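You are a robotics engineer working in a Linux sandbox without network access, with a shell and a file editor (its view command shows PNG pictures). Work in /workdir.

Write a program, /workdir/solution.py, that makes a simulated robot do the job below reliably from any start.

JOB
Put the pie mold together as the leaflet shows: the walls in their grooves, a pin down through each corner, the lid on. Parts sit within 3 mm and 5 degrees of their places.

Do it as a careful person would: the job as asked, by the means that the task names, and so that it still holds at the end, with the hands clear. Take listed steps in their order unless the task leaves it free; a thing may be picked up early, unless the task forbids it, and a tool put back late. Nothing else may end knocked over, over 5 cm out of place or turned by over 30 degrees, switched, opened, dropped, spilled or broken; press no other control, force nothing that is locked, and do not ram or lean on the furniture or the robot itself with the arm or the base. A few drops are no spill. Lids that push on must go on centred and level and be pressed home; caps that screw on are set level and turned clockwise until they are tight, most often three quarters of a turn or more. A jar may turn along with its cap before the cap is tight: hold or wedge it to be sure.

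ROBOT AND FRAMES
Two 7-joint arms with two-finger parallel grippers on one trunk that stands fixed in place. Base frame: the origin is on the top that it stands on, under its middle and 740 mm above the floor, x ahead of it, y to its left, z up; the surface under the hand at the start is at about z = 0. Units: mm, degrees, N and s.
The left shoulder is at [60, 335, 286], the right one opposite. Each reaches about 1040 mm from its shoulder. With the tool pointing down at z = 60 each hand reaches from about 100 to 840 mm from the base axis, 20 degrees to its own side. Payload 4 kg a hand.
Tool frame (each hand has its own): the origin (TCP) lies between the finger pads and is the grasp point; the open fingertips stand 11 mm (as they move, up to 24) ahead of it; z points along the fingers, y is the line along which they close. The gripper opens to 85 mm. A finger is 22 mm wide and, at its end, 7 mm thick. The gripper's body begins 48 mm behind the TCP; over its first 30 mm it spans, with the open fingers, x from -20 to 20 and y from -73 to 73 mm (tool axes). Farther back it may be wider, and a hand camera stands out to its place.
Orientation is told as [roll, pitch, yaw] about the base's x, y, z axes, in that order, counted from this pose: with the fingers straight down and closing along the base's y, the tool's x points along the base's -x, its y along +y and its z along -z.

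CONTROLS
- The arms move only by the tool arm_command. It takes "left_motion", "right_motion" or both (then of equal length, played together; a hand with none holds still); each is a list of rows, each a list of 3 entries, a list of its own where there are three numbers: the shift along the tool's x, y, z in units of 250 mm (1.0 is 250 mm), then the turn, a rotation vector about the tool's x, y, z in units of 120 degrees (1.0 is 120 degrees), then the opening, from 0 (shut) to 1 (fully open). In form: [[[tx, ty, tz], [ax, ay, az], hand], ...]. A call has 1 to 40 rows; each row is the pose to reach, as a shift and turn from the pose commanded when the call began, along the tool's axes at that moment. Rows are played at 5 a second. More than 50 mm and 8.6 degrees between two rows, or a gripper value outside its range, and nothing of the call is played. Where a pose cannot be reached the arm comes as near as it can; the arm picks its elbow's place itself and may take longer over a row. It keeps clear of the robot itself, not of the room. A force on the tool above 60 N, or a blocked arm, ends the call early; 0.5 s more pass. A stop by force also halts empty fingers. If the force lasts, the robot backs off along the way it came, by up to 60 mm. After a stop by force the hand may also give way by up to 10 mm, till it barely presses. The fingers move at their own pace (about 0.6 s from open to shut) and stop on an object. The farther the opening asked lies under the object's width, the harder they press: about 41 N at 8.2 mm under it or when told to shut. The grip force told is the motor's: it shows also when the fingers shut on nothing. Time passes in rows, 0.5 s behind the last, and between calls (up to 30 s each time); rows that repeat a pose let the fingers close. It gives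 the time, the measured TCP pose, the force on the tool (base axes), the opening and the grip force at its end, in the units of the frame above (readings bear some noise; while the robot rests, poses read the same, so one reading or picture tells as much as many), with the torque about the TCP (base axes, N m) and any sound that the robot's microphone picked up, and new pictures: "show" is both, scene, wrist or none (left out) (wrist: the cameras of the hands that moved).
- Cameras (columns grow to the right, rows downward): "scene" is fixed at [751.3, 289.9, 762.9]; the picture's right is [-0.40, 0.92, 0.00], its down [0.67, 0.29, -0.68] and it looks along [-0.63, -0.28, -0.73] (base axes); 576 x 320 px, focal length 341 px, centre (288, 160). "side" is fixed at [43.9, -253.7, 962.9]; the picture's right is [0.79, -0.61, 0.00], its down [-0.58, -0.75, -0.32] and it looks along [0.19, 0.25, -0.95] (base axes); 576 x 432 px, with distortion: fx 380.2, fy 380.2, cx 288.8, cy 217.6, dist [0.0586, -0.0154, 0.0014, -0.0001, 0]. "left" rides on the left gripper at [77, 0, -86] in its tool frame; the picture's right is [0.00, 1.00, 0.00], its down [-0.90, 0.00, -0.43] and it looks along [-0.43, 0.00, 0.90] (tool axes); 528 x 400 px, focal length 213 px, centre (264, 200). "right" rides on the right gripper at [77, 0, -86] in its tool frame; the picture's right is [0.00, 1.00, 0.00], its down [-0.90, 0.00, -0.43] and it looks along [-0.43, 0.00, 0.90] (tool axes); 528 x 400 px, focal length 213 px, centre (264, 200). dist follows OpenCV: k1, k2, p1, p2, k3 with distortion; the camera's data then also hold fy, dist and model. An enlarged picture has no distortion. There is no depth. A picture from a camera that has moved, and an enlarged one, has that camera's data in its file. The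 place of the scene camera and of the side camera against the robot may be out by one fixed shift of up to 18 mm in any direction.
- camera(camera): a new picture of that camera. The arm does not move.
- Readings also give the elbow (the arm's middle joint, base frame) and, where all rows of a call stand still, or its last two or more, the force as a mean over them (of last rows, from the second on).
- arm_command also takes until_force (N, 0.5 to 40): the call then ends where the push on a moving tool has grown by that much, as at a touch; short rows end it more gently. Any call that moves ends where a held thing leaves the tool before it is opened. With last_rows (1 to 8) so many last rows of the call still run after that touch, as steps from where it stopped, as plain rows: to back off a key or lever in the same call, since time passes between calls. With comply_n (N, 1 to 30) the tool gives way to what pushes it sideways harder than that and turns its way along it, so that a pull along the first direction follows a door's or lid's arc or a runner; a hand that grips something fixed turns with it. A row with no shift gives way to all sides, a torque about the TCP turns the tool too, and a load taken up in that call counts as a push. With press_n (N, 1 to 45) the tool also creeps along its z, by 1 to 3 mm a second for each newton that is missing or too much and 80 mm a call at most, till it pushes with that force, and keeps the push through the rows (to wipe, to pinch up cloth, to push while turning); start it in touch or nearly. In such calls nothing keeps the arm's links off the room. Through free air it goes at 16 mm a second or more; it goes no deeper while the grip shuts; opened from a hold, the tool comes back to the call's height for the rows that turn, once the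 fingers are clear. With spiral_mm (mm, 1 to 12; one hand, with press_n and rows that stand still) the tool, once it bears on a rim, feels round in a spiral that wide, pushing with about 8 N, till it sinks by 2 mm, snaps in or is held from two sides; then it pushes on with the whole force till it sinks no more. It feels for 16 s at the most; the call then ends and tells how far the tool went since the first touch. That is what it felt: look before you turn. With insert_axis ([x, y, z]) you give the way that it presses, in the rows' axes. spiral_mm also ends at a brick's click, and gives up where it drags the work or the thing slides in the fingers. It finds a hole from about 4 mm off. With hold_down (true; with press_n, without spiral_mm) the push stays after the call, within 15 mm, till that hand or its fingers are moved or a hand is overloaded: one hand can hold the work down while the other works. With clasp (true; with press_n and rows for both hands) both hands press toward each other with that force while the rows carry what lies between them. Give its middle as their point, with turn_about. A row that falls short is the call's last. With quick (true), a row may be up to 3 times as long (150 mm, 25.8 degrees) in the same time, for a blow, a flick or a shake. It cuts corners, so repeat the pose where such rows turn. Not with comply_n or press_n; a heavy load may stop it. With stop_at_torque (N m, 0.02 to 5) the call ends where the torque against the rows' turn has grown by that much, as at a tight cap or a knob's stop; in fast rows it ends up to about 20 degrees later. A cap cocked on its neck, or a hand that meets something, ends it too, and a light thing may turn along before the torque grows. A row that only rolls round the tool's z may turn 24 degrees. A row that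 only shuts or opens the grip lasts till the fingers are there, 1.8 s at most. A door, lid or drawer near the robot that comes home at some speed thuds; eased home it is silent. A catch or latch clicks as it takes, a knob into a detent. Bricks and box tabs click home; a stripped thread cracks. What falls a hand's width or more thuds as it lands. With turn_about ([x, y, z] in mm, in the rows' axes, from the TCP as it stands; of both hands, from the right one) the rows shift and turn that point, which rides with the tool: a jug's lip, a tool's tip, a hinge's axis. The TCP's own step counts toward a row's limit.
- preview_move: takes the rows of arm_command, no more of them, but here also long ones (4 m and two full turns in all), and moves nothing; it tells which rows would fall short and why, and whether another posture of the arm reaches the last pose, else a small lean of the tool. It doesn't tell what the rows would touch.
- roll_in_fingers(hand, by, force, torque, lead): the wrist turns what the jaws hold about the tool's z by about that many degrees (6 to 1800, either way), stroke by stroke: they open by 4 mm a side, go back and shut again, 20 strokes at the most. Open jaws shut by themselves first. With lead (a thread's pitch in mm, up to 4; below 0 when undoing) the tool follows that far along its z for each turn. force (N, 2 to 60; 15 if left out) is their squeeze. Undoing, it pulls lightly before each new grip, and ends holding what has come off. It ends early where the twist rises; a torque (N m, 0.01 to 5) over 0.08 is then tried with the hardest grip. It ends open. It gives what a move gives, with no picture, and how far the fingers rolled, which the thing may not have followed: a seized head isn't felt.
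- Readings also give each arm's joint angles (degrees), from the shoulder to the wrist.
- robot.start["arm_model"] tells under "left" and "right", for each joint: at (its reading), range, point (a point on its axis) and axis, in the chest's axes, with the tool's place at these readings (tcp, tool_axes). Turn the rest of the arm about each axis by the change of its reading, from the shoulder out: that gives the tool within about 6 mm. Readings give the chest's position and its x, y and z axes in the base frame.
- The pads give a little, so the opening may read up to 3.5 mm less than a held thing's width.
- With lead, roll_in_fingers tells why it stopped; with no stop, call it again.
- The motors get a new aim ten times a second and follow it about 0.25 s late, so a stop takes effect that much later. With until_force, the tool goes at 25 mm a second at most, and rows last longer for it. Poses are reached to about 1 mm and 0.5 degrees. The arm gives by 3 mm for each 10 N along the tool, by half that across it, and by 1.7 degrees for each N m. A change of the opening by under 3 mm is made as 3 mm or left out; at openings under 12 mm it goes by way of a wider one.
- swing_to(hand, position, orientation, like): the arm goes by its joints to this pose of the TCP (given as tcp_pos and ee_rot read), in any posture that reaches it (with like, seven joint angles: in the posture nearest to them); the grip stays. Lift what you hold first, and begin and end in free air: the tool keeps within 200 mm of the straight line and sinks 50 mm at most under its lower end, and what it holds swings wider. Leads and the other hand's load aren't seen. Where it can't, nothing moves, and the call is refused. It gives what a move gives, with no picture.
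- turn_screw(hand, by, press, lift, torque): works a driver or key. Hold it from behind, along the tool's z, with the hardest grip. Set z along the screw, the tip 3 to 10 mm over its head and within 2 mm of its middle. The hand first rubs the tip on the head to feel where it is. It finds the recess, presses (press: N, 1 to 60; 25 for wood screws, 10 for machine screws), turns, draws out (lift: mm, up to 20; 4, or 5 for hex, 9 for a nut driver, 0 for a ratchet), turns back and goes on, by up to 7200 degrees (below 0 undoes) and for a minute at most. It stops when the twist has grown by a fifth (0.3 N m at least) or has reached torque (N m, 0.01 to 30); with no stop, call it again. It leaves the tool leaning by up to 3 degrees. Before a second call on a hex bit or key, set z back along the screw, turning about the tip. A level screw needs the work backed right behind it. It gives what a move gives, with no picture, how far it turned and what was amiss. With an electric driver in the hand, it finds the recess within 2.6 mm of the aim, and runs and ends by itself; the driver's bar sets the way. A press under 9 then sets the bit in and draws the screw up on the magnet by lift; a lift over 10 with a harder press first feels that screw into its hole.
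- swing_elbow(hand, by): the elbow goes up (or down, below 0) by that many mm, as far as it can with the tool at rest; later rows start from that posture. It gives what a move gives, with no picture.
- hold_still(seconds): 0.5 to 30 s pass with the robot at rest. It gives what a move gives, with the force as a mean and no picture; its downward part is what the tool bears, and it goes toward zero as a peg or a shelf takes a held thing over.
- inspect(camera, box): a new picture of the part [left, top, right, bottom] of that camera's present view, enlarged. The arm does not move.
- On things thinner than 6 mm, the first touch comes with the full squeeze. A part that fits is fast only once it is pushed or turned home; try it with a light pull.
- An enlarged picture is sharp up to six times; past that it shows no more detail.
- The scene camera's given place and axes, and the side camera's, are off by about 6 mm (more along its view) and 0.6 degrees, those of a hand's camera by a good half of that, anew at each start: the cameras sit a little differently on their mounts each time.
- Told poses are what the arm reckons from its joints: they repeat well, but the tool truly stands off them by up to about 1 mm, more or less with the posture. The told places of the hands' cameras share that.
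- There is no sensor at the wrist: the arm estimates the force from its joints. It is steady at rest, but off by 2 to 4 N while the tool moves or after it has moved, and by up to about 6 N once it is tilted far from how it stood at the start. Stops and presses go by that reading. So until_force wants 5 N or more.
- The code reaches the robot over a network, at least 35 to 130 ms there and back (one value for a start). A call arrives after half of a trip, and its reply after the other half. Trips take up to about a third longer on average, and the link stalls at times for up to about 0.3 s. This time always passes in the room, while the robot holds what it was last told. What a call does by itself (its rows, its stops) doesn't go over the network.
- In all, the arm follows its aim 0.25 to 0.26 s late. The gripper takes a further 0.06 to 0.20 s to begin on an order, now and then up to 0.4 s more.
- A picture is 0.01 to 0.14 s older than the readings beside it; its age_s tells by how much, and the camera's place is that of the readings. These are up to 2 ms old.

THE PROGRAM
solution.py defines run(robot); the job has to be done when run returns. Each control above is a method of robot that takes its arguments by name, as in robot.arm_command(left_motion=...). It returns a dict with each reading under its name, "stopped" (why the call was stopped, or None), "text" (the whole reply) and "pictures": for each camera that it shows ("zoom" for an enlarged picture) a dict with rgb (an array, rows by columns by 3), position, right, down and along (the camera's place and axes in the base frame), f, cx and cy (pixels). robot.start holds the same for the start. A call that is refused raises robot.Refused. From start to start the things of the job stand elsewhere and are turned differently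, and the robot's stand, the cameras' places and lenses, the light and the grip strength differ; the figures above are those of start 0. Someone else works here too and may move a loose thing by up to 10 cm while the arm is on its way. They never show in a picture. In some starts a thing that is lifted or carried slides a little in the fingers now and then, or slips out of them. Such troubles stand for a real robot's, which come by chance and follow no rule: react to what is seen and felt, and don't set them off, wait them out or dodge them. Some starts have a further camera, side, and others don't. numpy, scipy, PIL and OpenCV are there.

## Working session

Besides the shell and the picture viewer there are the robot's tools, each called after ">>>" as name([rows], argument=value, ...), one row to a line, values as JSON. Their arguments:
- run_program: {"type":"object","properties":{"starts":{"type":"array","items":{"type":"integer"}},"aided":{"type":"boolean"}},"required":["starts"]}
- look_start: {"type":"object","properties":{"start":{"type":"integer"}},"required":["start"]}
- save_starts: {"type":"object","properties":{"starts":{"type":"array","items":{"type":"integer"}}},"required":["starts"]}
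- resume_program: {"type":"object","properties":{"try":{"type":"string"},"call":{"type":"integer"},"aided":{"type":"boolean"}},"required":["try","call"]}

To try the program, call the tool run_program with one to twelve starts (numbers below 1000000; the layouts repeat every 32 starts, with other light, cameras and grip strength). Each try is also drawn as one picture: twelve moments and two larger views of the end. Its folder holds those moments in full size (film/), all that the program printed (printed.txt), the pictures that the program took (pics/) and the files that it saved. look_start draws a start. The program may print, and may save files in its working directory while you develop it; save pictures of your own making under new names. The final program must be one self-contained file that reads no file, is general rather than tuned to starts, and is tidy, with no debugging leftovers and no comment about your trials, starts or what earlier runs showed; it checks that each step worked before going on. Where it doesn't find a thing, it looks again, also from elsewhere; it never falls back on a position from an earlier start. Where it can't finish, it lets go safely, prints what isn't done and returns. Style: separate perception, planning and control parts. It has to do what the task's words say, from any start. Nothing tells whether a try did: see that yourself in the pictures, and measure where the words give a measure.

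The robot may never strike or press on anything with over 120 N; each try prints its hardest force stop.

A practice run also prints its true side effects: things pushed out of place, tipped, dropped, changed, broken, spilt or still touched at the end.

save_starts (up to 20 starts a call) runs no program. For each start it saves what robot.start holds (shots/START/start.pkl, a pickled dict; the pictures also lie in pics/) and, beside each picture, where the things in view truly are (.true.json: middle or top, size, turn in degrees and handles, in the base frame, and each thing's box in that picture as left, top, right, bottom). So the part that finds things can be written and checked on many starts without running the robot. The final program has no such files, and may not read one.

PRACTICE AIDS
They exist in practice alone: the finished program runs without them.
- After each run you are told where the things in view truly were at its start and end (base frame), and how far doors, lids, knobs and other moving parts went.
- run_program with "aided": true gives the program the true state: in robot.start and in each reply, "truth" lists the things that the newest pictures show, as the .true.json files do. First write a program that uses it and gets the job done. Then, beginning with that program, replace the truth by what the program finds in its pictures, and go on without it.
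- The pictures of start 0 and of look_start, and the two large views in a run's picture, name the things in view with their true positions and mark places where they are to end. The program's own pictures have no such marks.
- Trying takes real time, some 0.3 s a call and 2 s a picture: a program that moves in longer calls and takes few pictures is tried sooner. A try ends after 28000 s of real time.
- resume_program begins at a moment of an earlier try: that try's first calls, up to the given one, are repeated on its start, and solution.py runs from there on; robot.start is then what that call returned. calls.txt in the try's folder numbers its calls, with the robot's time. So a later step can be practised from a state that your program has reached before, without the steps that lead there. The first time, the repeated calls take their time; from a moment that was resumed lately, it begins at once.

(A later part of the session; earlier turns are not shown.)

```bash
cd /workdir && cat src/60_control.py src/90_dev.py; cat dev/build.py dev/ed.py dev/lib.py dev/show.py dev/show2.py dev/t1.py
```

```text
# ======================================================================================
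# Control: moving one arm and its camera
# ======================================================================================

PARKED_JOINTS = np.array([0.0, 0, 0, 38, 0, 108, 0])


class Setback(Exception):
    """A step did not work out; the job looks again and tries anew."""


class Arm:
    """One arm: what it was last told, what it last read, and what it holds."""

    def __init__(self, robot, name):
        self.robot, self.name, self.reading = robot, name, robot.start
        chest = pose(robot.start["chest position"], Rotation.from_matrix(np.array(robot.start["chest axes"]).T).as_matrix())
        self.chain = Chain(robot.start["arm_model"][name], chest)
        self.side = np.sign(self.chain.root[1])
        self.aim, self.grip, self.parked = self.pose, FULL_OPENING, False
        self.load, self.grasp = None, None
        picture = robot.start["pictures"][name]
        self.focal, self.middle = picture["f"], np.array([picture["cx"], picture["cy"]])
        self.frame = np.array(picture["rgb"].shape[1::-1])
        self.camera = inverse(self.pose) @ View.told_pose(picture)
        self.mount = np.eye(4)

    @property
    def pose(self):
        axes = Rotation.from_euler("xyz", self.reading[self.name + "_ee_rot"], degrees=True).as_matrix()
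        return pose(self.reading[self.name + "_tcp_pos"], axes @ TOOL_DOWN)

    @property
    def opening(self):
        return max(self.reading[self.name + "_opening"], 0.0)

    @property
    def force(self):
        return np.array(self.reading[self.name + "_wrist_force"])

    @property
    def joints(self):
        return np.array(self.reading[self.name + "_joint angles"])

    @property
    def hand(self):
        return Body(hand_shape(round(self.opening)), self.pose)

    @property
    def carried(self):
        """The load where it now is."""
        return Body(self.load.shape, self.pose @ self.load.pose)

    def rows(self, path):
        """Rows for a path; the turn stays continuous past half a turn."""
        rows, last = [], np.zeros(3)
        for place in path:
            local = inverse(self.aim) @ place
            spin = Rotation.from_matrix(local[:3, :3]).as_rotvec(degrees=True)
            last = min(spin, spin - 360 * unit(spin), key=lambda option: np.linalg.norm(option - last))
            rows.append([(local[:3, 3] / 250).tolist(), (last / 120).tolist(), float(self.grip / FULL_OPENING)])
        return rows

    def can_follow(self, path):
        picked = path[::-1][::int(np.ceil(len(path) / 40))][::-1]
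        try:
            reply = self.robot.preview_move(**{self.name + "_motion": self.rows(picked)})
        except self.robot.Refused as refusal:
            log("   preview refused", refusal)  # DEV
            return False
        if "fall short" in reply["text"]: log("   preview", reply["text"][:200], self.joints.round(), path[-1][:3, 3].round())  # DEV
        return "fall short" not in reply["text"]

    def follow(self, path, touching=False, **options):
        """Plays a path. Gives why it stopped early, or None."""
        while path:
            count = next((i for i, place in enumerate(path[:40]) if gap(self.aim, place)[1] > 100), min(40, len(path)))
            piece, path = path[:max(count, 1)], path[max(count, 1):]
            self.reading = self.robot.arm_command(**{self.name + "_motion": self.rows(piece)}, show="none", **options)
            stopped = self.reading["stopped"] or ("out of reach" if "out of reach" in self.reading["text"] else None)
            if stopped:
                log("   stopped", self.name, self.reading["text"][:260])  # DEV
                self.aim = self.pose
                return stopped
            miss = twist_between(piece[-1], self.pose)
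            self.aim = twisted(piece[-1], miss * (0 if touching else 1.0 if np.linalg.norm(miss[:3]) > 4 else 0.25))
        return None

    def move(self, goal, step=45.0):
        """Goes straight to the goal, through free air."""
        stopped = self.follow(straight(self.aim, goal, step))
        if stopped:
            raise Setback(f"the {self.name} arm was stopped: {stopped}")

    def feel(self, goal, step=2.0, force=8.0):
        """Creeps toward the goal. Tells whether it touched something on the way."""
        stopped = self.follow(straight(self.aim, goal, step), touching=True, until_force=force)
        log("   feel", bool(stopped), twist_between(goal, self.pose)[:3].round(1), self.force)  # DEV
        return stopped is not None

    def wiggle(self, middle, radius):
        """Circles outward and back in round a pose, level with the table."""
        radii = radius * np.interp(np.arange(28), (0, 10, 20, 27), (0.2, 1, 1, 0))
        self.follow([shifted(middle, size * turn(Z, 45 * i)[:, 0]) for i, size in enumerate(radii)], touching=True)
        log("   wiggle", twist_between(middle, self.pose)[:3].round(1), self.force)  # DEV

    def ease_down(self, goal, step=2.0):
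        """Lowers the load to the goal, shaking it past edges that it catches on. Tells whether it got there."""
        for radius in (1.3, 2.2):
            if not self.feel(goal, step, 7.0):
                return True
            self.check_load()
            self.wiggle(shifted(goal, max(self.pose[2, 3] - goal[2, 3] - 1.5, 0) * Z), radius)
        return not self.feel(goal, step, 12.0)

    def check_load(self):
        if self.load and self.opening < max(self.grasp.width - 4, 0.8):
            shape, self.load = self.load.shape, None
            raise Setback(f"a {NAMES[shape]} slipped out of the fingers")

    def settle(self, goal, tolerance=(0.3, 0.15)):
        """Goes to the goal and takes out what the arm is still off by."""
        self.move(goal, 15.0)
        for _ in range(3):
            if (np.array(gap(self.pose, goal)) < tolerance).all():
                break
            self.aim = self.pose
            self.move(goal)

    def set_grip(self, opening):
        self.grip = float(np.clip(opening, 0, FULL_OPENING))
        self.follow([self.aim] * 5, touching=True)

    def swing(self, goal, like):
        """Goes by the joints; tells whether the arm got there."""
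        angles = Rotation.from_matrix(goal[:3, :3] @ TOOL_DOWN).as_euler("xyz", degrees=True)
        try:
            self.reading = self.robot.swing_to(hand=self.name, position=goal[:3, 3].tolist(),
                                               orientation=angles.tolist(), like=like.tolist())
        except self.robot.Refused as refusal:
            log("   swing refused", self.name, refusal, self.joints.round(), like.round())  # DEV
            return False
        arrived = gap(self.pose, goal)[0] < 4 and not self.reading["stopped"]
        if not arrived: log("   swing failed", self.name, self.reading["text"][:200])  # DEV
        self.aim = goal if arrived else self.pose
        return arrived

    def rise(self, height):
        """Lifts the hand and its load straight up until all is above the height."""
        lift = height - lowest(self.aim, self.opening, self.load)
        if lift > 1:
            self.follow(straight(self.aim, shifted(self.aim, lift * Z)))

    def withdraw(self):
        """Takes the hand, with what it still holds, up and out of whatever it is among."""
        if self.load and self.opening < max(self.grasp.width - 4, 0.8):
            self.load = None
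        if not self.parked:
            self.aim = self.pose
            if not self.load and self.pose[2, 3] < 250:
                self.follow(straight(self.aim, backed_off(self.aim, 40), 10.0))
            if self.load and lowest(self.aim, self.opening, self.load) < 75:
                self.feel(shifted(self.aim, 60 * Z), 5.0, 20.0)
            self.rise(CRUISE + 30)

    def change_posture(self, goal, room):
        """Swings, high over the table, into the posture that suits the goal."""
        (posture,), _ = self.chain.postures([goal])
        if not self.parked:
            self.rise(300)
        for x, y in ((310, 200 * self.side), (330, 60 * self.side), (380, 300 * self.side)):
            tools = [tool_down((x, y, 400 if self.load else 340), yaw) for yaw in range(0, 360, 15)]
            joints, strains = self.chain.postures(tools)
            best = np.argmin(strains + np.abs(joints[:, 6] - posture[6]) / 30)
            if room.clearance([tools[best]], self.opening, self.load) > 20 and self.swing(tools[best], joints[best]):
                self.parked = False
                return
        raise Setback(f"the {self.name} arm finds no way to its work")

    def travel(self, goal, room):
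        """Goes to a goal in free air, round whatever is in the way."""
        for fresh_posture in (self.parked, True):
            if fresh_posture:
                self.change_posture(goal, room)
            for path in itertools.islice(plan_routes(self, goal, room), 4):
                if self.can_follow(path):
                    stopped = self.follow(path)
                    log("  travel", self.name, len(path), goal[:3, 3].round(), self.joints.round(), stopped or "")  # DEV
                    if stopped:
                        raise Setback(f"the {self.name} arm was stopped: {stopped}")
                    return
        raise Setback(f"the {self.name} arm finds no route")

    def park(self, room):
        """Folds the arm up, out of the other's way."""
        if not self.parked:
            self.rise(300)
            joints = PARKED_JOINTS + [0, 0, 0, 0, 0, 0, np.clip(self.joints[6], -90, 90)]
            goal = self.chain.poses(joints)[0]
            if not self.swing(goal, joints):
                self.change_posture(tool_down((330, 200 * self.side, 340), 150 * self.side), room)
                if not self.swing(goal, joints):
                    raise Setback(f"the {self.name} arm cannot be folded up")
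            self.parked = True

    def pixels(self, tool, points):
        """Where the points show in the camera's whole picture with the tool at a pose, and their depths."""
        local = apply(inverse(tool @ self.camera @ self.mount), points)
        depth = np.maximum(local[:, 2:], 30)
        return self.middle + self.focal * local[:, :2] / depth, depth

    def frame_round(self, points, margin):
        """The part of the picture that holds the points with margin (mm) round them."""
        pixels, depth = self.pixels(self.pose, points)
        pad = margin * self.focal / depth
        low, high = np.clip((pixels - pad).min(0), 0, self.frame), np.clip((pixels + pad).max(0), 0, self.frame)
        size = self.frame * np.clip(((high - low) / self.frame).max(), 1 / 5.5, 1)
        corner = np.clip((low + high - size) / 2, 0, self.frame - size)
        return [*corner, *(corner + size)]

    def pictures(self, boxes):
        """Views of parts of the camera's picture, once the arm rests."""
        self.reading = self.robot.hold_still(seconds=0.5)
        self.check_load()
        views, shot = [], None
        for box in boxes:
            picture = self.robot.inspect(camera=self.name, box=[int(round(edge)) for edge in box])["pictures"]["zoom"]
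            shot = shot or Shot(View.told_pose(picture) @ self.mount, [self.hand])
            views.append(View(picture, shot))
        return views

    def look_at(self, *point_sets, margin=12.0):
        return self.pictures([self.frame_round(points, margin) for points in point_sets])

    def calibrate(self):
        """Finds how the camera sits on the hand."""
        if self.opening < FULL_OPENING - 1:
            self.set_grip(FULL_OPENING)
        lines = apply(self.pose, OPEN_FINGERS.skeleton)
        views = self.look_at(*(lines[side * OPEN_FINGERS.skeleton[:, 1] > 0] for side in (1, -1)))
        views[0].shot.hand.clear()
        self.mount = self.mount @ camera_error(views, self.pose)

    def look_round(self):
        """Views of all that the fingers leave free, and of the whole picture."""
        return self.pictures([np.tile(self.frame, 2) * box for box in ((0, 0, 0.59, 0.59), (0.41, 0, 1, 0.59), (0, 0, 1, 1))])
import pickle, time
np.set_printoptions(suppress=True,precision=2,linewidth=200)
TAG={BASE:'base',LONG_WALL:'long',SHORT_WALL:'short',LID:'lid',PIN:'pin',LEAFLET:'leaf'}
TRUE={BASE:'pie mold base',LONG_WALL:'long mold wall',SHORT_WALL:'short mold wall',LID:'pie mold lid',PIN:'corner pin',LEAFLET:'leaflet'}
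DEV=dict(n=0,truth=[],calls=0,file=None,t0=time.process_time())
def dev_start(robot):
    DEV.update(n=0,truth=robot.start.get('truth') or [],calls=0,file=open('log.txt','w'))
    for name in ('arm_command','hold_still','swing_to','inspect','preview_move','swing_elbow','camera'):
        def wrap(f):
            def g(**k):
                r=f(**k);DEV['calls']+=1
                for t in r.get('truth') or []:
                    same=[o for o in DEV['truth'] if o['name']==t['name']]
                    DEV['truth']=[o for o in DEV['truth'] if not(o['name']==t['name'] and np.linalg.norm(np.array(o['centre'])-t['centre'])<25)]+[t]
                return r
            return g
        try: setattr(robot,name,wrap(getattr(robot,name)))
        except Exception as e: print('wrap',e)
def log(*a):
    if DEV['file']: print('%4d %3.0f'%(DEV['calls'],time.process_time()-DEV['t0']),*a,file=DEV['file'],flush=True)
def descr(b):
    s='%s %.2f %s yaw=%.1f lean=%.1f'%(TAG[b.shape],b.match,np.round(b.centre,1),heading(b.pose[:3,0]),b.lean)
    ts=[t for t in DEV['truth'] if t['name']==TRUE[b.shape]]
    if ts and b.shape is not LEAFLET:
        t=min(ts,key=lambda t:np.linalg.norm(b.centre-t['centre']))
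        dy=(heading(b.pose[:3,0])-t['yaw'])%360-180
        if b.shape in (BASE,LID): dy=(dy+90)%180-90
        s+=' <%s %.0f t%d>'%(np.round(b.centre-t['centre'],1),0 if b.shape is PIN else dy,t['tilt'])
    return s
def pack(views):
    shots=list(dict.fromkeys(v.shot for v in views))
    return dict(shots=[dict(told=s.pose,hand=[(b.pose,0,round(-2*b.shape.high[5][1])) for b in s.hand[:1]]) for s in shots],
      views=[dict(png=cv2.imencode('.png',v.rgb)[1],f=v.focal,cx=v.middle[0]+.5,cy=v.middle[1]+.5,shot=shots.index(v.shot)) for v in views])
SHAPES={v:k for k,v in globals().items() if isinstance(v,Shape)}
def packb(bodies): return [(SHAPES.get(b.shape),b.pose,b.match) for b in bodies if b.shape in SHAPES]
def dump(name,views,job):
    DEV['n']+=1
    pickle.dump(dict(pack(views),extra=dict(truth=DEV['truth'],bodies=packb(job.table.bodies()))),open('%03d_%s.pkl'%(DEV['n'],name),'wb'))
    log('mounts',*[twist_between(np.eye(4),a.mount) for a in job.arms])
def snap(name,views,bodies,others):
    DEV['n']+=1
    pickle.dump(dict(pack(views),extra=dict(truth=DEV['truth'],bodies=packb(bodies),others=packb([o for o in others if o not in bodies]))),open('%03d_%s.pkl'%(DEV['n'],name),'wb'))
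    log('   snap',DEV['n'],name)
import sys,glob
final=len(sys.argv)>1 and sys.argv[1]=='final'
files=[f for f in sorted(glob.glob('/workdir/src/*.py')) if not(final and 'dev' in f)]+([] if final else sys.argv[1:])
parts=[open(f).read().strip('\n') for f in files]
text='\n\n\n'.join(parts)+'\n'
if final: text=''.join(l for l in text.splitlines(True) if not l.rstrip().endswith('# DEV'))
open('/workdir/solution.py','w').write(text)
compile(text,'solution.py','exec');print(len(text.splitlines()),'lines')
def sub(f,a,b,n=1):
    f='/workdir/src/'+f;s=open(f).read();assert a in s,(f,a);open(f,'w').write(s.replace(a,b,n))
def cut(f,a,b,new=''):
    "replace from marker a up to (not including) marker b"
    f='/workdir/src/'+f;s=open(f).read();i=s.index(a);j=s.index(b,i+1) if b else len(s);open(f,'w').write(s[:i]+new+s[j:])
import os
os.environ['OMP_NUM_THREADS']='1';os.environ['OPENBLAS_NUM_THREADS']='1'
import pickle,glob,sys,re,time,json
for f in sorted(glob.glob('/workdir/src/[0-8]*.py')): exec(compile(open(f).read(),f,'exec'))
np.set_printoptions(suppress=True,precision=2,linewidth=170)
def load_views(f,cal=False):
    d=pickle.load(open(f,'rb'))
    shots=[Shot(s['told'],[Body(hand_shape(round(2*abs(h[1])) if len(h)==2 else h[2]),h[0]) for h in s['hand']]) for s in d['shots']]
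    views=[View(dict(rgb=cv2.imdecode(v['png'],1),f=v['f'],cx=v['cx'],cy=v['cy']),shots[v['shot']]) for v in d['views']]
    if cal:
        for m in set(s['mount'] for s in d['shots']):
            own=[sh for sh,s in zip(shots,d['shots']) if s['mount']==m];Es=[]
            for sh in own[:3]:
                v=min((v for v in views if v.shot is sh),key=lambda v:v.focal);h=sh.hand;sh.hand=[]
                Es.append(twist_between(np.eye(4),camera_error([v],h[0].pose)));sh.hand=h
            for sh in own: sh.pose=sh.pose@twisted(np.eye(4),np.median(Es,0))
    return views,d['extra']
def draw(v,bodies,sc=1):
    im=cv2.resize(v.rgb[:,:,::-1],None,fx=sc,fy=sc,interpolation=cv2.INTER_CUBIC)
    im=(255*(im/255.)**0.7).astype(np.uint8)
    for b in bodies:
        _,px,n,_,w=v.outline(b,bodies)
        for q,ww in zip((px+.5)*sc-.5,w): cv2.circle(im,tuple(np.round(q*8).astype(int)),6,(0,255,0) if ww>.7 else (255,0,255),-1,cv2.LINE_AA,3)
    return im
def mont(ims,cols,sc=1,name='m'):
    H=max(i.shape[0] for i in ims);W=max(i.shape[1] for i in ims)
    ims=[np.pad(i if i.ndim==3 else np.dstack([i]*3),((0,H-i.shape[0]),(0,W-i.shape[1]),(0,0))) for i in ims]
    while len(ims)%cols: ims.append(np.zeros_like(ims[0]))
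    m=np.vstack([np.hstack(ims[i:i+cols]) for i in range(0,len(ims),cols)])
    if sc!=1:m=cv2.resize(m,None,fx=sc,fy=sc,interpolation=cv2.INTER_AREA if sc<1 else cv2.INTER_CUBIC)
    cv2.imwrite(f'/workdir/dev/{name}.png',m)
KINDS={'pie mold base':BASE,'long mold wall':LONG_WALL,'short mold wall':SHORT_WALL,'pie mold lid':LID,'corner pin':PIN,'leaflet':LEAFLET}
TAG={BASE:'base',LONG_WALL:'long',SHORT_WALL:'short',LID:'lid',PIN:'pin',LEAFLET:'leaf'}
SURVEYS=(2,3,5,7,9,12,17,18,19,25,28,31)
FIXED=[Body(ARM_FOOT,pose((60,330,0))),Body(ARM_FOOT,pose((60,-330,0))),Body(TRUNK,pose())]
def true_centre(t):
    c=np.array(t['centre'],float)
    if t['name']=='leaflet': c=c+turn(Z,t['yaw'])@[0,-19,0]
    return c
def nearest_truth(T,b):
    ts=[t for t in T if KINDS.get(t['name']) is b.shape]
    if not ts: return None,999
    t=min(ts,key=lambda t:np.linalg.norm(true_centre(t)-b.centre))
    return t,np.linalg.norm(true_centre(t)-b.centre)
def descr(b):
    return '%s c=%s yaw=%.1f tilt=%.1f'%(TAG[b.shape],np.round(b.centre,1),heading(b.pose[:3,0]),angle_between(b.pose[:3,2],Z))
def log(*a): print(*a)
def snap(*a): pass
def load_snap(f):
    views,ex=load_views(f)
    mk=lambda L:[Body(globals()[n],p) for n,p,m in L]
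    return views,mk(ex.get('bodies',[])),mk(ex.get('others',[])),ex['truth']
def draw(v,bodies,others=(),sc=1):
    im=cv2.resize(v.rgb[:,:,::-1],None,fx=sc,fy=sc,interpolation=cv2.INTER_CUBIC)
    im=(255*(im/255.)**0.7).astype(np.uint8)
    for b in bodies:
        _,px,n,_,w=v.outline(b,[*bodies,*others])
        for q,ww in zip((px+.5)*sc-.5,w): cv2.circle(im,tuple(np.round(q*8).astype(int)),6,(0,255,0) if ww>.7 else (255,0,255),-1,cv2.LINE_AA,3)
    return im
def rundir(s): return sorted(glob.glob(f'/workdir/runs/*_start{s}'))[-1] if str(s).isdigit() else '/workdir/runs/'+s
exec(open('/workdir/dev/lib.py').read())
# show.py start cols scale n...
d=rundir(sys.argv[1]);ims=[]
for n in sys.argv[4:]:
    views,bodies,others,T=load_snap(glob.glob(f'{d}/{int(n):03d}_*.pkl')[0])
    for v in views:
        im=draw(v,bodies,others);cv2.putText(im,n,(5,20),0,.7,(255,255,0),2);ims.append(im)
mont(ims,int(sys.argv[2]),float(sys.argv[3]))
exec(open('/workdir/dev/lib.py').read())
# show2.py start scale n:view ...   raw + overlay side by side
d=rundir(sys.argv[1]);ims=[];sc=float(sys.argv[2])
for a in sys.argv[3:]:
    n,k=a.split(':')
    views,bodies,others,T=load_snap(glob.glob(f'{d}/{int(n):03d}_*.pkl')[0])
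    ims+=[draw(views[int(k)],[],sc=sc),draw(views[int(k)],bodies,others,sc=sc)]
mont(ims,2)
exec(open('/workdir/dev/lib.py').read())
d=rundir(sys.argv[1])
for f in sorted(glob.glob(d+'/*sight.pkl'))[:int(sys.argv[2])]:
    views,bodies,others,T=load_snap(f);b=bodies[0]
    t,_=nearest_truth(T,b);tb,_=nearest_truth(T,bodies[1]);tool=views[0].shot.hand[0].pose
    print(f[-13:-10],descr(b),'| true',t['centre'],t['yaw'],t['tilt'],'| d',b.centre-t['centre'],'base d',bodies[1].centre-tb['centre'],'tool tilt %.1f'%angle_between(tool[:3,2],-Z))
print(t)
```

```bash
cd /workdir && cat src/70_job.py
```

```text
# ======================================================================================
# The job
# ======================================================================================

SURVEY_HEIGHT = 430.0
NEAR_STATIONS = [((190, -200), (230, -250)), ((190, -10), (270, -50)), ((440, -10), (290, -50)), ((440, -230), (250, -250)),
                 ((440, 130), (290, 130)), ((440, 380), (290, 380)), ((230, 370), (320, 380)), ((190, 130), (290, 150))]
FAR_STATIONS = [((600, -40), (640, 30)), ((740, 10), (700, 60)), ((700, 170), (700, 80)), ((560, 220), (620, 100))]

# How far above its place a part is held for each look on its way in, and how far outward.
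APPROACHES = {LONG_WALL: ((96, 0), (9, 0)), SHORT_WALL: ((96, 2.5), (48, 2.5), (8, 0.2)),
              PIN: ((80, 0), (53, 0)), LID: ((40, 0), (23, 0), (8, 0))}
MOST_SETBACKS, MOST_IN_A_ROW = 14, 6


class Job:
    def __init__(self, robot):
        self.robot = robot
        self.arms = [Arm(robot, "right"), Arm(robot, "left")]
        self.table = Table([arm.chain.root for arm in self.arms])

    def room(self, *left_out):
        return Room(self.table.obstacles(*left_out))

    def other(self, arm):
        return self.arms[arm is self.arms[0]]

    def travel(self, arm, goal):
        """Takes one arm somewhere, with the other out of its way."""
        self.other(arm).park(self.room())
        arm.travel(goal, self.room())

    # ---------------------------------------------------------------------------- looking

    def go_and_see(self, arm, eyes, points):
        """Brings the camera to one of the eyes; tells whether that worked."""
        tool = plan_viewpoint(arm, eyes, points, self.room())
        if tool is None:
            return False
        if not arm.load and arm.grip < FULL_OPENING:
            arm.set_grip(FULL_OPENING)
        self.travel(arm, tool)
        return True

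    def tour(self, stations):
        views = []
        for arm in sorted(self.arms, key=lambda arm: arm.parked):
            for eye, middle in stations:
                ring = [[*middle, 30] + 150 * turn(Z, yaw)[:, 0] for yaw in range(0, 360, 30)]
                if (eye[1] > 50) == (arm.side > 0) and self.go_and_see(arm, [np.array([*eye, SURVEY_HEIGHT])], ring):
                    views += arm.look_round()
        return views

    def survey(self):
        """Looks over the table, further out too if something is missing, and finds everything anew."""
        table, views = self.table, []
        held = [arm.load for arm in self.arms if arm.load]
        for stations in (NEAR_STATIONS, FAR_STATIONS):
            more = self.tour(stations)
            if more:
                views += more
                if not table.leaflet:
                    table.find_leaflet(views)
                table.search_mold(views)
                if table.placed:
                    self.inspect_mold(min(self.arms, key=lambda arm: arm.parked))
                table.take_stock(views, held)
            if table.base and not any(table.missing(shape, held) for shape in NAMES):
                break
        dump("survey", views, self)  # DEV
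        if not table.base:
            raise Setback("the mold's base is not in sight")

    def look_from_sides(self, arm, points, across, count=2):
        """Views of the points from eyes round them, starting in the direction across."""
        views, middle = [], np.mean(points, 0)
        for side in range(count):
            bearings = 360 / count * side + np.array([0, 35, -35, 70, -70])
            eyes = [middle + reach * turn(Z, bearing) @ across + 220 * Z for reach in (120, 60) for bearing in bearings]
            if self.go_and_see(arm, eyes, points):
                views += arm.look_at(points, margin=20)
        return views

    def examine(self, arm, part):
        """Looks closely at a loose part; gives the views."""
        across = unit(np.cross(part.pose[:3, 0], Z)) if part.shape is not PIN else unit(np.cross(part.centre - arm.chain.root, Z))
        views = self.look_from_sides(arm, part.corners, across)
        if not views or not self.table.refresh(part, views):
            raise Setback(f"a {NAMES[part.shape]} is not where it was")
        return views

    def inspect_mold(self, arm):
        """Checks from two sides that the placed parts sit in their places; those that do not count as loose."""
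        table = self.table
        points = np.vstack([body.corners for body in table.mold])
        across = table.base.pose[:3, :3] @ unit([1, 1.5, 0])
        views = self.look_from_sides(arm, points, across) or self.look_from_sides(self.other(arm), points, across)
        misfits = table.misfits(views)
        snap("inspect", views, table.mold, table.bodies())  # DEV
        for place, (beside, above, match) in misfits.items():
            locked = any(PLACES.index(other) > PLACES.index(place) and other.shape is not place.shape for other in misfits)
            if match < 0.2 or beside > 3 + locked or above > 2.4 + 2 * locked:
                print(f"a {NAMES[place.shape]} does not sit in its place")
                table.loose.append(table.placed.pop(place))

    def sight_load(self, arm, views):
        """Fits the load, which may have slid in the fingers, to views of it."""
        tool, fits = arm.pose, []
        pads = tool @ pose((fingertip(arm.opening) - 10) * Z)
        for spreads in ((1.5, 1.0, 1.0, 0.5, 1.2, 0.6), (5, 1.2, 5, 0.7, 7, 4 if arm.load.shape is LID else 0.7)):
            body = arm.carried
            fits.append(polish(body, views, self.table.bodies(), Belief(body.pose, spreads, pads), 0.5))
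        best = fits[int(fits[1].match > fits[0].match + 0.05)]
        log("   load %.2f %.2f" % (fits[0].match, fits[1].match), twist_between(inverse(arm.grasp.tool), inverse(tool) @ best.pose).round(1))  # DEV
        arm.load.pose = inverse(tool) @ best.pose
        return best

    def sight(self, arm, place, first):
        """Sees the load and the mold in the same pictures."""
        views = arm.look_at(np.vstack([arm.carried.corners, self.table.base.corners]), self.near_end(arm, place))
        load = self.sight_load(arm, views)
        match = self.table.locate_mold(views, [load], 1.0 if first else 0.4, 0.6)
        log("   mold %.2f" % match, descr(self.table.base), "rel", twist_between(place.pose, inverse(self.table.base.pose) @ load.pose).round(2))  # DEV
        snap("sight", views, [load, *self.table.mold], self.table.bodies())  # DEV
        if match < 0.3:
            raise Setback("the mold is not where it was")

    def near_end(self, arm, place):
        """The part of the load that lies toward the camera, as it is now and in its place."""
        cloud = arm.load.cloud
        local = arm.load.shape.cloud[cloud[:, 0] > cloud[:, 0].max() - 50]
        return np.vstack([apply(arm.carried.pose, local), apply(self.table.nearest_goal(place, arm.carried), local)])

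    # ---------------------------------------------------------------------------- taking

    def grip(self, arm, part, grasp):
        """Closes in on a part from just over it and takes hold."""
        tool = part.pose @ grasp.tool
        advance = fingertip(grasp.width) - fingertip(grasp.opening)
        arm.settle(backed_off(tool, 26), (0.6, 0.4))
        on_table = lowest(backed_off(tool, -2), grasp.width) < BOARD_TOP + 6
        if arm.feel(backed_off(tool, -advance - 1) if on_table else tool, 2.0 if on_table else 4.0):
            short = -apply(inverse(tool), arm.pose[:3, 3])[2]
            if not on_table or short + advance > 9:
                raise Setback(f"the fingers met something at a {NAMES[part.shape]}")
            tool = backed_off(tool, max(short + advance + 0.2, 0))
        arm.move(tool)
        arm.set_grip(0)
        log("  grip", arm.name, arm.opening, arm.force)  # DEV
        if not -4 < arm.opening - grasp.width < 2.5 or arm.opening < 0.8:
            arm.set_grip(grasp.opening)
            raise Setback(f"the fingers missed a {NAMES[part.shape]}")
        arm.load, arm.grasp = Body(part.shape, inverse(arm.pose) @ part.pose), grasp

    def pick(self, arm, part, grasp, views):
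        self.travel(arm, backed_off(part.pose @ grasp.tool, 95))
        above = arm.look_at(part.corners, margin=20)
        check = polish(Body(part.shape, part.pose), above, self.table.bodies(part), rough_belief(part, 0.5), 0.7)
        log("  hover", descr(check))  # DEV
        snap("hover", above, [check], self.table.bodies(part))  # DEV
        if check.match < 0.3 or np.linalg.norm(check.centre - part.centre) > 5:
            raise Setback(f"a {NAMES[part.shape]} has moved")
        polish(part, views + above, self.table.bodies(part), rough_belief(part, 0.4), 0.6)
        log("  final", descr(part))  # DEV
        arm.set_grip(grasp.opening)
        self.grip(arm, part, grasp)
        self.table.loose.remove(part)
        arm.move(shifted(arm.aim, 32 * Z), 8.0)

    def fetch(self):
        """Picks up what lies in the mold's way, else a part whose turn it is. Gives the arm that holds it."""
        table = self.table

        def plan(part):
            return plan_pick(part, table.goals(part.shape) if part.shape is table.due else [], self.arms, self.room(part))

        parts = table.in_the_way() or [part for part in table.loose if part.shape is table.due]
        plans = [(way, part) for way, part in zip(map(plan, parts), parts) if way]
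        if not plans:
            raise Setback(f"no {NAMES[table.due]} is in reach")
        (cost, arm, _), part = min(plans, key=lambda option: option[0][0] - option[1].centre[2] / 5 * (len(table.in_the_way()) > 1))
        log("fit", descr(part), arm.name, "%.1f" % cost)  # DEV
        views = self.examine(arm, part)
        way = plan(part)
        if not way:
            raise Setback(f"a {NAMES[part.shape]} cannot be taken")
        self.pick(way[1], part, way[2], views)
        return way[1]

    def hand_over(self, giver):
        """Passes a wall that was lying to the other hand, which takes it by its upper edge. Gives that arm."""
        taker, shape = self.other(giver), giver.load.shape
        way = plan_meeting(shape, giver, giver.grasp, taker, self.table.goals(shape), self.room())
        if not way:
            raise Setback(f"the hands cannot pass a {NAMES[shape]} between them")
        _, meeting, take = way
        self.travel(giver, meeting @ inverse(giver.load.pose))
        wall = self.sight_load(giver, giver.look_at(giver.carried.corners))
        taker.set_grip(take.opening)
        taker.travel(backed_off(wall.pose @ take.tool, 90), Room([*self.table.obstacles(), giver.hand, wall]))
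        views = taker.look_at(wall.corners)
        polish(wall, views, [giver.hand], Belief(wall.pose, (2, 2, 2, 1, 1, 1), pose(wall.centre)), 0.6)
        log("  taker sees", descr(wall), twist_between(giver.carried.pose, wall.pose).round(1))  # DEV
        snap("taker", views, [wall], [giver.hand])  # DEV
        self.grip(taker, wall, take)
        giver.load = None
        giver.set_grip(FULL_OPENING)
        giver.move(backed_off(giver.aim, 90), 20.0)
        return taker

    # ---------------------------------------------------------------------------- putting

    def aim_for(self, place, spin):
        """Where the part has to go, given how the parts that it meets truly stand."""
        goal = self.table.goal(place, spin)
        if place.shape is PIN:
            holes = [apply(wall.pose, wall.shape.knuckle_top * [end, 1, 1])
                     for wall in self.table.placed.values() if wall.shape is SHORT_WALL for end in (1, -1)]
            hole = min(holes, key=lambda hole: np.linalg.norm(hole - goal[:3, 3]))
            return shifted(goal, (hole - goal[:3, 3]) * [1, 1, 0])
        return goal

    def insert(self, arm, place, spin):
        """Lowers the load into its place, looking at both on the way. Tells whether it went home."""
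        def tool(height, outward=0.0):
            return self.aim_for(place, spin) @ pose((0, outward, height)) @ inverse(arm.load.pose)

        stages = APPROACHES[place.shape]
        self.travel(arm, tool(*stages[0]))
        self.sight(arm, place, True)
        for (height, outward), (lower, further) in zip(stages, stages[1:]):
            arm.settle(tool(height, outward))
            if not arm.ease_down(tool(lower, outward), 5.0):
                return False
            arm.settle(tool(lower, further))
            self.sight(arm, place, False)
        arm.settle(tool(*stages[-1]))
        log("   settled", twist_between(tool(*stages[-1]), arm.pose).round(2))  # DEV
        arm.ease_down(tool(1.6), 1.5 if place.shape is not PIN else 3.0)
        if place.shape is not PIN:
            arm.wiggle(tool(1.4), 1.5)
        arm.feel(tool(-3), 1.0, 6.0)
        log("   left %.1f" % (arm.pose[2, 3] - tool(0)[2, 3]))  # DEV
        return arm.pose[2, 3] - tool(0)[2, 3] < 2.0

    def let_go(self, arm):
        """Opens the fingers and takes the hand away. Gives the part as it was left."""
        arm.check_load()
        arm.aim = arm.pose
        part, arm.load = arm.carried, None
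        arm.set_grip(arm.grasp.release)
        arm.move(backed_off(arm.aim, 35), 10.0)
        arm.rise(CRUISE + 30)
        return part

    def set_down(self, arm):
        """Stands the load on a bare spot of the table."""
        rest = plan_rest(arm, self.arms, self.table)
        if rest is None:
            raise Setback(f"there is no room to put a {NAMES[arm.load.shape]} down")
        log("  set down at", rest[:3, 3].round(), heading(rest[:3, 0]))  # DEV
        self.travel(arm, shifted(rest @ inverse(arm.load.pose), CRUISE * Z))
        self.sight_load(arm, arm.look_at(arm.carried.corners))
        tool = rest @ inverse(arm.load.pose)
        arm.settle(shifted(tool, CRUISE * Z), (1, 0.4))
        if not arm.feel(shifted(tool, 14 * Z), 5.0):
            arm.feel(shifted(tool, -4 * Z), 1.0, 5.0)
        if arm.pose[2, 3] > tool[2, 3] + BOARD_TOP + 4:
            raise Setback("something lies on the spot that seemed bare")
        self.table.loose.append(self.let_go(arm))

    def deliver(self, arm):
        """Puts the load in its place; or down, if it is not its turn or the other arm has to take it on."""
        table, shape = self.table, arm.load.shape
        ways = [(place, spin) for place in table.open_places(shape) for spin in place.turns]
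        best = plan_delivery(arm, table.goals(shape), self.room()) if shape is table.due else None
        if best is None:
            return self.set_down(arm)
        for _ in range(3):
            if self.insert(arm, *ways[best]):
                table.placed[ways[best][0]] = self.let_go(arm)
                return self.inspect_mold(arm)
            arm.withdraw()
        raise Setback(f"a {NAMES[shape]} does not go in")

    # ---------------------------------------------------------------------------- the steps

    def step(self):
        arm = next((arm for arm in self.arms if arm.load), None) or self.fetch()
        self.deliver(self.hand_over(arm) if arm.grasp.flat else arm)

    def work(self):
        """Fits part after part; after a setback it draws back and looks anew. Gives up after too many."""
        setbacks, idle, most, fresh = 0, 0, 0, False
        while self.table.due and setbacks < MOST_SETBACKS and idle < MOST_IN_A_ROW:
            try:
                if not fresh:
                    for arm in sorted(self.arms, key=lambda arm: bool(arm.load)):
                        arm.withdraw()
                    self.survey()
                    fresh = True
                self.step()
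            except (Setback, self.robot.Refused) as setback:
                print("setback:", setback)
                log("SETBACK", setback)  # DEV
                setbacks, fresh = setbacks + 1, False
            idle, most = 0 if len(self.table.placed) > most else idle + 1, max(most, len(self.table.placed))

    def finish(self):
        """Leaves both hands empty and clear, and says what is not done."""
        for arm in self.arms:
            try:
                arm.withdraw()
                if arm.load:
                    self.set_down(arm)
            except (Setback, self.robot.Refused) as setback:
                print("setback:", setback)
        undone = [NAMES[place.shape] for place in PLACES if place not in self.table.placed]
        print("not in place: " + ", ".join(undone) if undone else "the pie mold is together")


def run(robot):
    dev_start(robot)  # DEV
    job = Job(robot)
    for arm in job.arms:
        arm.calibrate()
    job.work()
    job.finish()
```

View /workdir/start0/pics/000_scene.png

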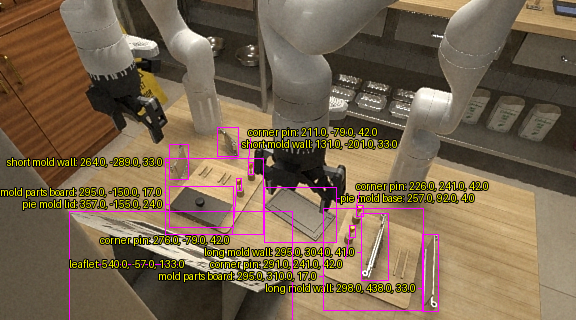

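```bash
cd /workdir && ls runs/013_start0 runs/013_start0/pics | head -80; cut -c1-200 runs/013_start0/log.txt | head -120
```

```text
runs/013_start0:
001_survey.pkl
002_refresh.pkl
003_hover.pkl
004_sight.pkl
005_sight.pkl
006_sight.pkl
007_sight.pkl
008_sight.pkl
009_sight.pkl
010_inspect.pkl
011_refresh.pkl
012_hover.pkl
013_sight.pkl
014_sight.pkl
015_inspect.pkl
016_refresh.pkl
017_hover.pkl
018_sight.pkl
019_sight.pkl
020_sight.pkl
021_sight.pkl
022_sight.pkl
023_sight.pkl
024_sight.pkl
025_sight.pkl
026_sight.pkl
027_inspect.pkl
028_survey.pkl
029_sight.pkl
030_sight.pkl
031_sight.pkl
032_sight.pkl
033_sight.pkl
034_sight.pkl
035_sight.pkl
036_sight.pkl
037_sight.pkl
038_inspect.pkl
039_survey.pkl
040_inspect.pkl
041_survey.pkl
042_inspect.pkl
043_survey.pkl
calls.txt
film
film.png
log.txt
pics
printed.txt
solution.py

runs/013_start0/pics:
000_left.json
000_left.png
000_right.json
000_right.png
000_scene.json
000_scene.png
000_side.json
000_side.png
002_zoom.json
002_zoom.png
003_zoom.json
003_zoom.png
005_zoom.json
005_zoom.png
006_zoom.json
006_zoom.png
012_zoom.json
012_zoom.png
013_zoom.json
013_zoom.png
014_zoom.json
014_zoom.png
019_zoom.json
019_zoom.png
020_zoom.json
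020_zoom.png
021_zoom.json
   9   1   travel right 10 [ 228. -267.  344.] [-32. -23. -30. 114. -11.  87. 125.] 
  15   1   travel right 7 [256. -49. 344.] [ -6.  18. -79.  94.  18.  83.  75.] 
  21   1   travel right 7 [465. -56. 327.] [ -7.  37. -63.  71.  18.  85.  71.] 
  27   1   travel right 7 [ 465. -276.  327.] [-42.  34. -70.  80.  16.  88.  95.] 
  35   1   travel left 6 [465. 175. 327.] [ 15.  20.   6.  80. -16.  85. 113.] 
  41   1   travel left 11 [401. 446. 344.] [ 1.  6. 23. 93. -3. 81. 82.] 
  47   1   travel left 6 [204. 414. 327.] [ -2. -24.  33. 119.  -2.  82.  93.] 
  53   1   travel left 11 [227. 196. 344.] [ 20. -14. -13. 111.  -3.  83.  88.] 
  57   5   search mold [(np.float64(0.7188824457079603), array([254.61,  90.14,   5.62]))]
  57   7   find ['lid 0.76 [ 354.4 -154.8   26. ] yaw=90.2 lean=0.3 <[-2.6  0.2  2. ] 0 t0>']
  57   8   find ['pin 0.79 [224.7 239.4  42.6] yaw=-0.1 lean=1.2 <[-1.3 -1.6  0.6] 0 t2>', 'pin 0.76 [289.4 239.9  42.3] yaw=-0.1 lean=0.9 <[-1.6 -1.1  0.3] 0 t2>', 'pin 0.73 [208.5 -78.8  44.8] yaw=-
  57  17   find ['long 0.60 [297.4 434.9  33.7] yaw=6.6 lean=1.3 <[-0.6 -3.1  0.7] -0 t0>', 'long 0.53 [293.  302.1  42.8] yaw=-179.7 lean=0.7 <[-2.  -1.9  1.8] 0 t0>']
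  57  23   find ['short 0.57 [ 129.3 -201.6   34.4] yaw=-118.2 lean=0.2 <[-1.7 -0.6  1.4] -0 t0>', 'short 0.52 [ 262.4 -288.7   33.9] yaw=-159.8 lean=1.1 <[-1.6  0.3  0.9] 0 t0>']
  57  24 mounts [ 1.48  2.99 -3.81 -0.    0.09  0.35] [ 2.44 -2.19  7.12  0.06 -0.22 -0.36]
  57  25 fit long 0.60 [297.4 434.9  33.7] yaw=6.6 lean=1.3 <[-0.6 -3.1  0.7] -0 t0> left 2.4
  59  25   travel left 8 [310. 412. 191.] [  3.   3.   4. 130.  20.  48.  78.] 
  64  25   travel left 25 [236. 471. 191.] [-18.  10.  30. 124.  -9.  63.  -7.] 
  66  25   refresh long 0.61 [299.9 436.5  32. ] yaw=6.8 lean=0.4 <[ 1.9 -1.5 -1. ] -0 t0>
  66  25    snap 2 refresh
  68  26   travel left 11 [300. 433. 162.] [ -9.   6.  16. 132.  -3.  42.  20.] 
  70  26   hover long 0.58 [300.  436.1  32.8] yaw=6.7 lean=1.2 <[ 2.  -1.9 -0.2] -0 t0>
  70  26    snap 3 hover
  70  26   final long 0.59 [299.9 436.4  31.8] yaw=6.7 lean=0.0 <[ 1.9 -1.6 -1.2] -0 t0>
  76  26    feel False [-0.7 -0.   0.1] [0.2 0.3 0.1]
  78  26   grip left 2.9 [0.  0.4 0. ]
  82  26   travel left 18 [290.  82. 170.] [ 29.  16. -22. 118.   8.  48.  49.] 
  85  26    load 0.58 0.59 [-0.4 -0.7  1.   0.8 -1.4  0.1]
  85  27    mold 0.61 base 0.00 [255.5  89.7   4.4] yaw=76.3 lean=0.1 <[-1.5 -2.3  0.4] 0 t0> rel [ 0.62  1.22 96.8  -0.84 -1.06 -0.44]
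  85  27    snap 4 sight
  90  27    stopped left clock: 113.1
left_tcp_pos: [290.8, 81.8, 83.6]
left_ee_rot: [0.5, 1.6, 76.5]
left_wrist_force: [-0.2, -0.3, -1.3]
left_moment: [-0.17, -0.22, 0.2]
left_opening: 2.9
left_finger_force: 36.5
left_joint angles: [31.7, 26.9, -17.9, 124.3, 12.8, 30.1, 44.6]
left_el
  90  27    feel True [-0.5 -0.5  0.9] [-0.2 -0.3 -1.3]
  91  27    wiggle [0.5 0.2 0.1] [ 1.  -0.6 -1.1]
  92  27    feel False [0.4 0.2 0.1] [ 0.8 -0.6 -0.7]
  99  27    load 0.59 0.59 [-1.  -1.   1.4  1.  -1.9  0.1]
  99  27    mold 0.63 base 0.00 [255.6  90.3   4.2] yaw=76.4 lean=0.1 <[-0.4 -1.7  0.2] -1 t0> rel [-0.14 -0.06  8.85 -0.33 -0.59 -0.28]
  99  27    snap 5 sight
 103  27    settled [-0.33 -0.26 -0.04 -0.04  0.29 -0.1 ]
 104  27    stopped left clock: 130.2
left_tcp_pos: [291.7, 83.0, 79.9]
left_ee_rot: [1.2, 1.7, 76.8]
left_wrist_force: [0.0, -0.1, 0.3]
left_moment: [-0.16, -0.28, 0.07]
left_opening: 2.9
left_finger_force: 35.6
left_joint angles: [31.0, 27.7, -18.2, 124.1, 12.7, 30.0, 45.0]
left_elb
 104  27    feel True [0.2 0.  4.5] [ 0.  -0.1  0.3]
 105  27    wiggle [-0.1 -0.1  0.8] [-0.1  0.1  3.7]
 106  27    feel False [-0.2 -0.7  3. ] [-1.  -0.9  6.6]
 107  27    wiggle [-0.2 -0.2  2.7] [-0.1  0.8  4.7]
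 108  27    stopped left clock: 144.9
left_tcp_pos: [291.2, 82.8, 77.9]
left_ee_rot: [1.4, 1.5, 76.8]
left_wrist_force: [-0.4, 0.6, 0.2]
left_moment: [-0.4, -0.39, 0.04]
left_opening: 2.9
left_finger_force: 35.8
left_joint angles: [31.2, 28.1, -18.2, 124.0, 12.9, 30.0, 44.6]
left_elbo
 108  27    feel True [-0.3 -0.2  7.1] [-0.4  0.6  0.2]
 108  27    left 4.1
 109  27    feel False [-0.5  0.8  0.2] [ 0.3 -0.1 -2.3]
 112  27   travel left 2 [292.  83. 170.] [ 25.  17. -24. 118.   6.  47.  51.] 
 115  27    load 0.61 0.63 [-1.4 -0.5  1.9  0.7 -2.6  0.1]
 115  28    mold 0.55 base 0.00 [253.6  89.8   4.2] yaw=76.8 lean=0.1 <[-1.4 -2.2  0.2] -0 t0> rel [ 1.32 -1.49 95.49  0.16 -0.63 -0.44]
 115  28    snap 6 sight
 120  28    feel False [-0.4 -0.7 -0. ] [ 0.  -0.5  0.8]
 127  28    load 0.56 0.61 [-3.1 -1.1  3.   1.3 -3.4 -0. ]
 127  28    mold 0.66 base 0.00 [253.9  90.1   4.2] yaw=76.9 lean=0.1 <[-1.1 -1.9  0.2] -0 t0> rel [ 1.56 -0.59  7.97 -0.47 -0.65 -0.19]
 127  28    snap 7 sight
 131  28    settled [ 0.17  0.03  0.28 -0.33  0.1   0.08]
 132  28    stopped left clock: 169.7
left_tcp_pos: [290.7, 82.5, 83.4]
left_ee_rot: [1.3, 3.4, 76.9]
left_wrist_force: [-0.1, -0.5, -0.5]
left_moment: [-0.02, -0.2, 0.06]
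left_opening: 2.9
left_finger_force: 36.3
left_joint angles: [27.9, 27.2, -20.5, 124.7, 11.6, 29.3, 46.8]
left_el
 132  28    feel True [ 0.7 -0.5  6.3] [-0.1 -0.5 -0.5]
 133  28    wiggle [-0.6 -0.4  1.4] [ 1.  -1.4  2.3]
 134  28    stopped left clock: 177.1
left_tcp_pos: [289.5, 82.6, 83.3]
left_ee_rot: [1.4, 3.7, 76.8]
left_wrist_force: [0.6, -0.2, -0.3]
left_moment: [-0.16, -0.13, 0.03]
left_opening: 2.9
left_finger_force: 36.4
left_joint angles: [27.4, 27.2, -20.9, 124.9, 11.4, 29.0, 47.1]
left_el
 134  28    feel True [-0.5 -0.4  6.2] [ 0.6 -0.2 -0.3]
 135  28    wiggle [-0.   0.   1.4] [0.  0.9 5.6]
 136  28    feel False [ 0.5 -0.2  6. ] [-1.2  2.3 15.6]
 137  28    wiggle [ 0.8 -0.5  6.2] [-1.2  0.5 14.8]
 138  28    stopped left clock: 192.3
left_tcp_pos: [289.9, 83.1, 83.0]
left_ee_rot: [1.3, 3.8, 76.9]
left_wrist_force: [1.1, 0.2, 0.2]
left_moment: [-0.22, -0.28, 0.02]
left_opening: 2.9
left_finger_force: 36.2
left_joint angles: [27.2, 27.2, -21.2, 125.0, 11.7, 28.9, 46.9]
left_elbo
 138  28    feel True [-0.1  0.1 10.5] [1.1 0.2 0.2]
 138  28    left 7.5
 139  28    feel False [-0.9 -0.1  0.7] [ 0.2 -0.7 -1.3]
 142  28   travel left 2 [290.  83. 172.] [ 22.  16. -27. 118.   5.  47.  52.] 
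 145  28    load 0.55 0.60 [-3.9 -1.1  3.2  1.3 -4.3  0.2]
 145  29    mold 0.60 base 0.00 [251.7  89.8   3.8] yaw=76.8 lean=0.0 <[-1.3 -2.2 -0.2] -0 t0> rel [ 1.92 -1.35 96.07  0.   -1.02 -0.2 ]
 145  29    snap 8 sight
 150  29    feel False [ 0.3 -0.6  2.4] [-0.8 -0.8  5.2]
```

```bash
cd /workdir && python dev/show2.py 0 1.3 4:0 4:1 20:1 
```

```text
(no output)
```

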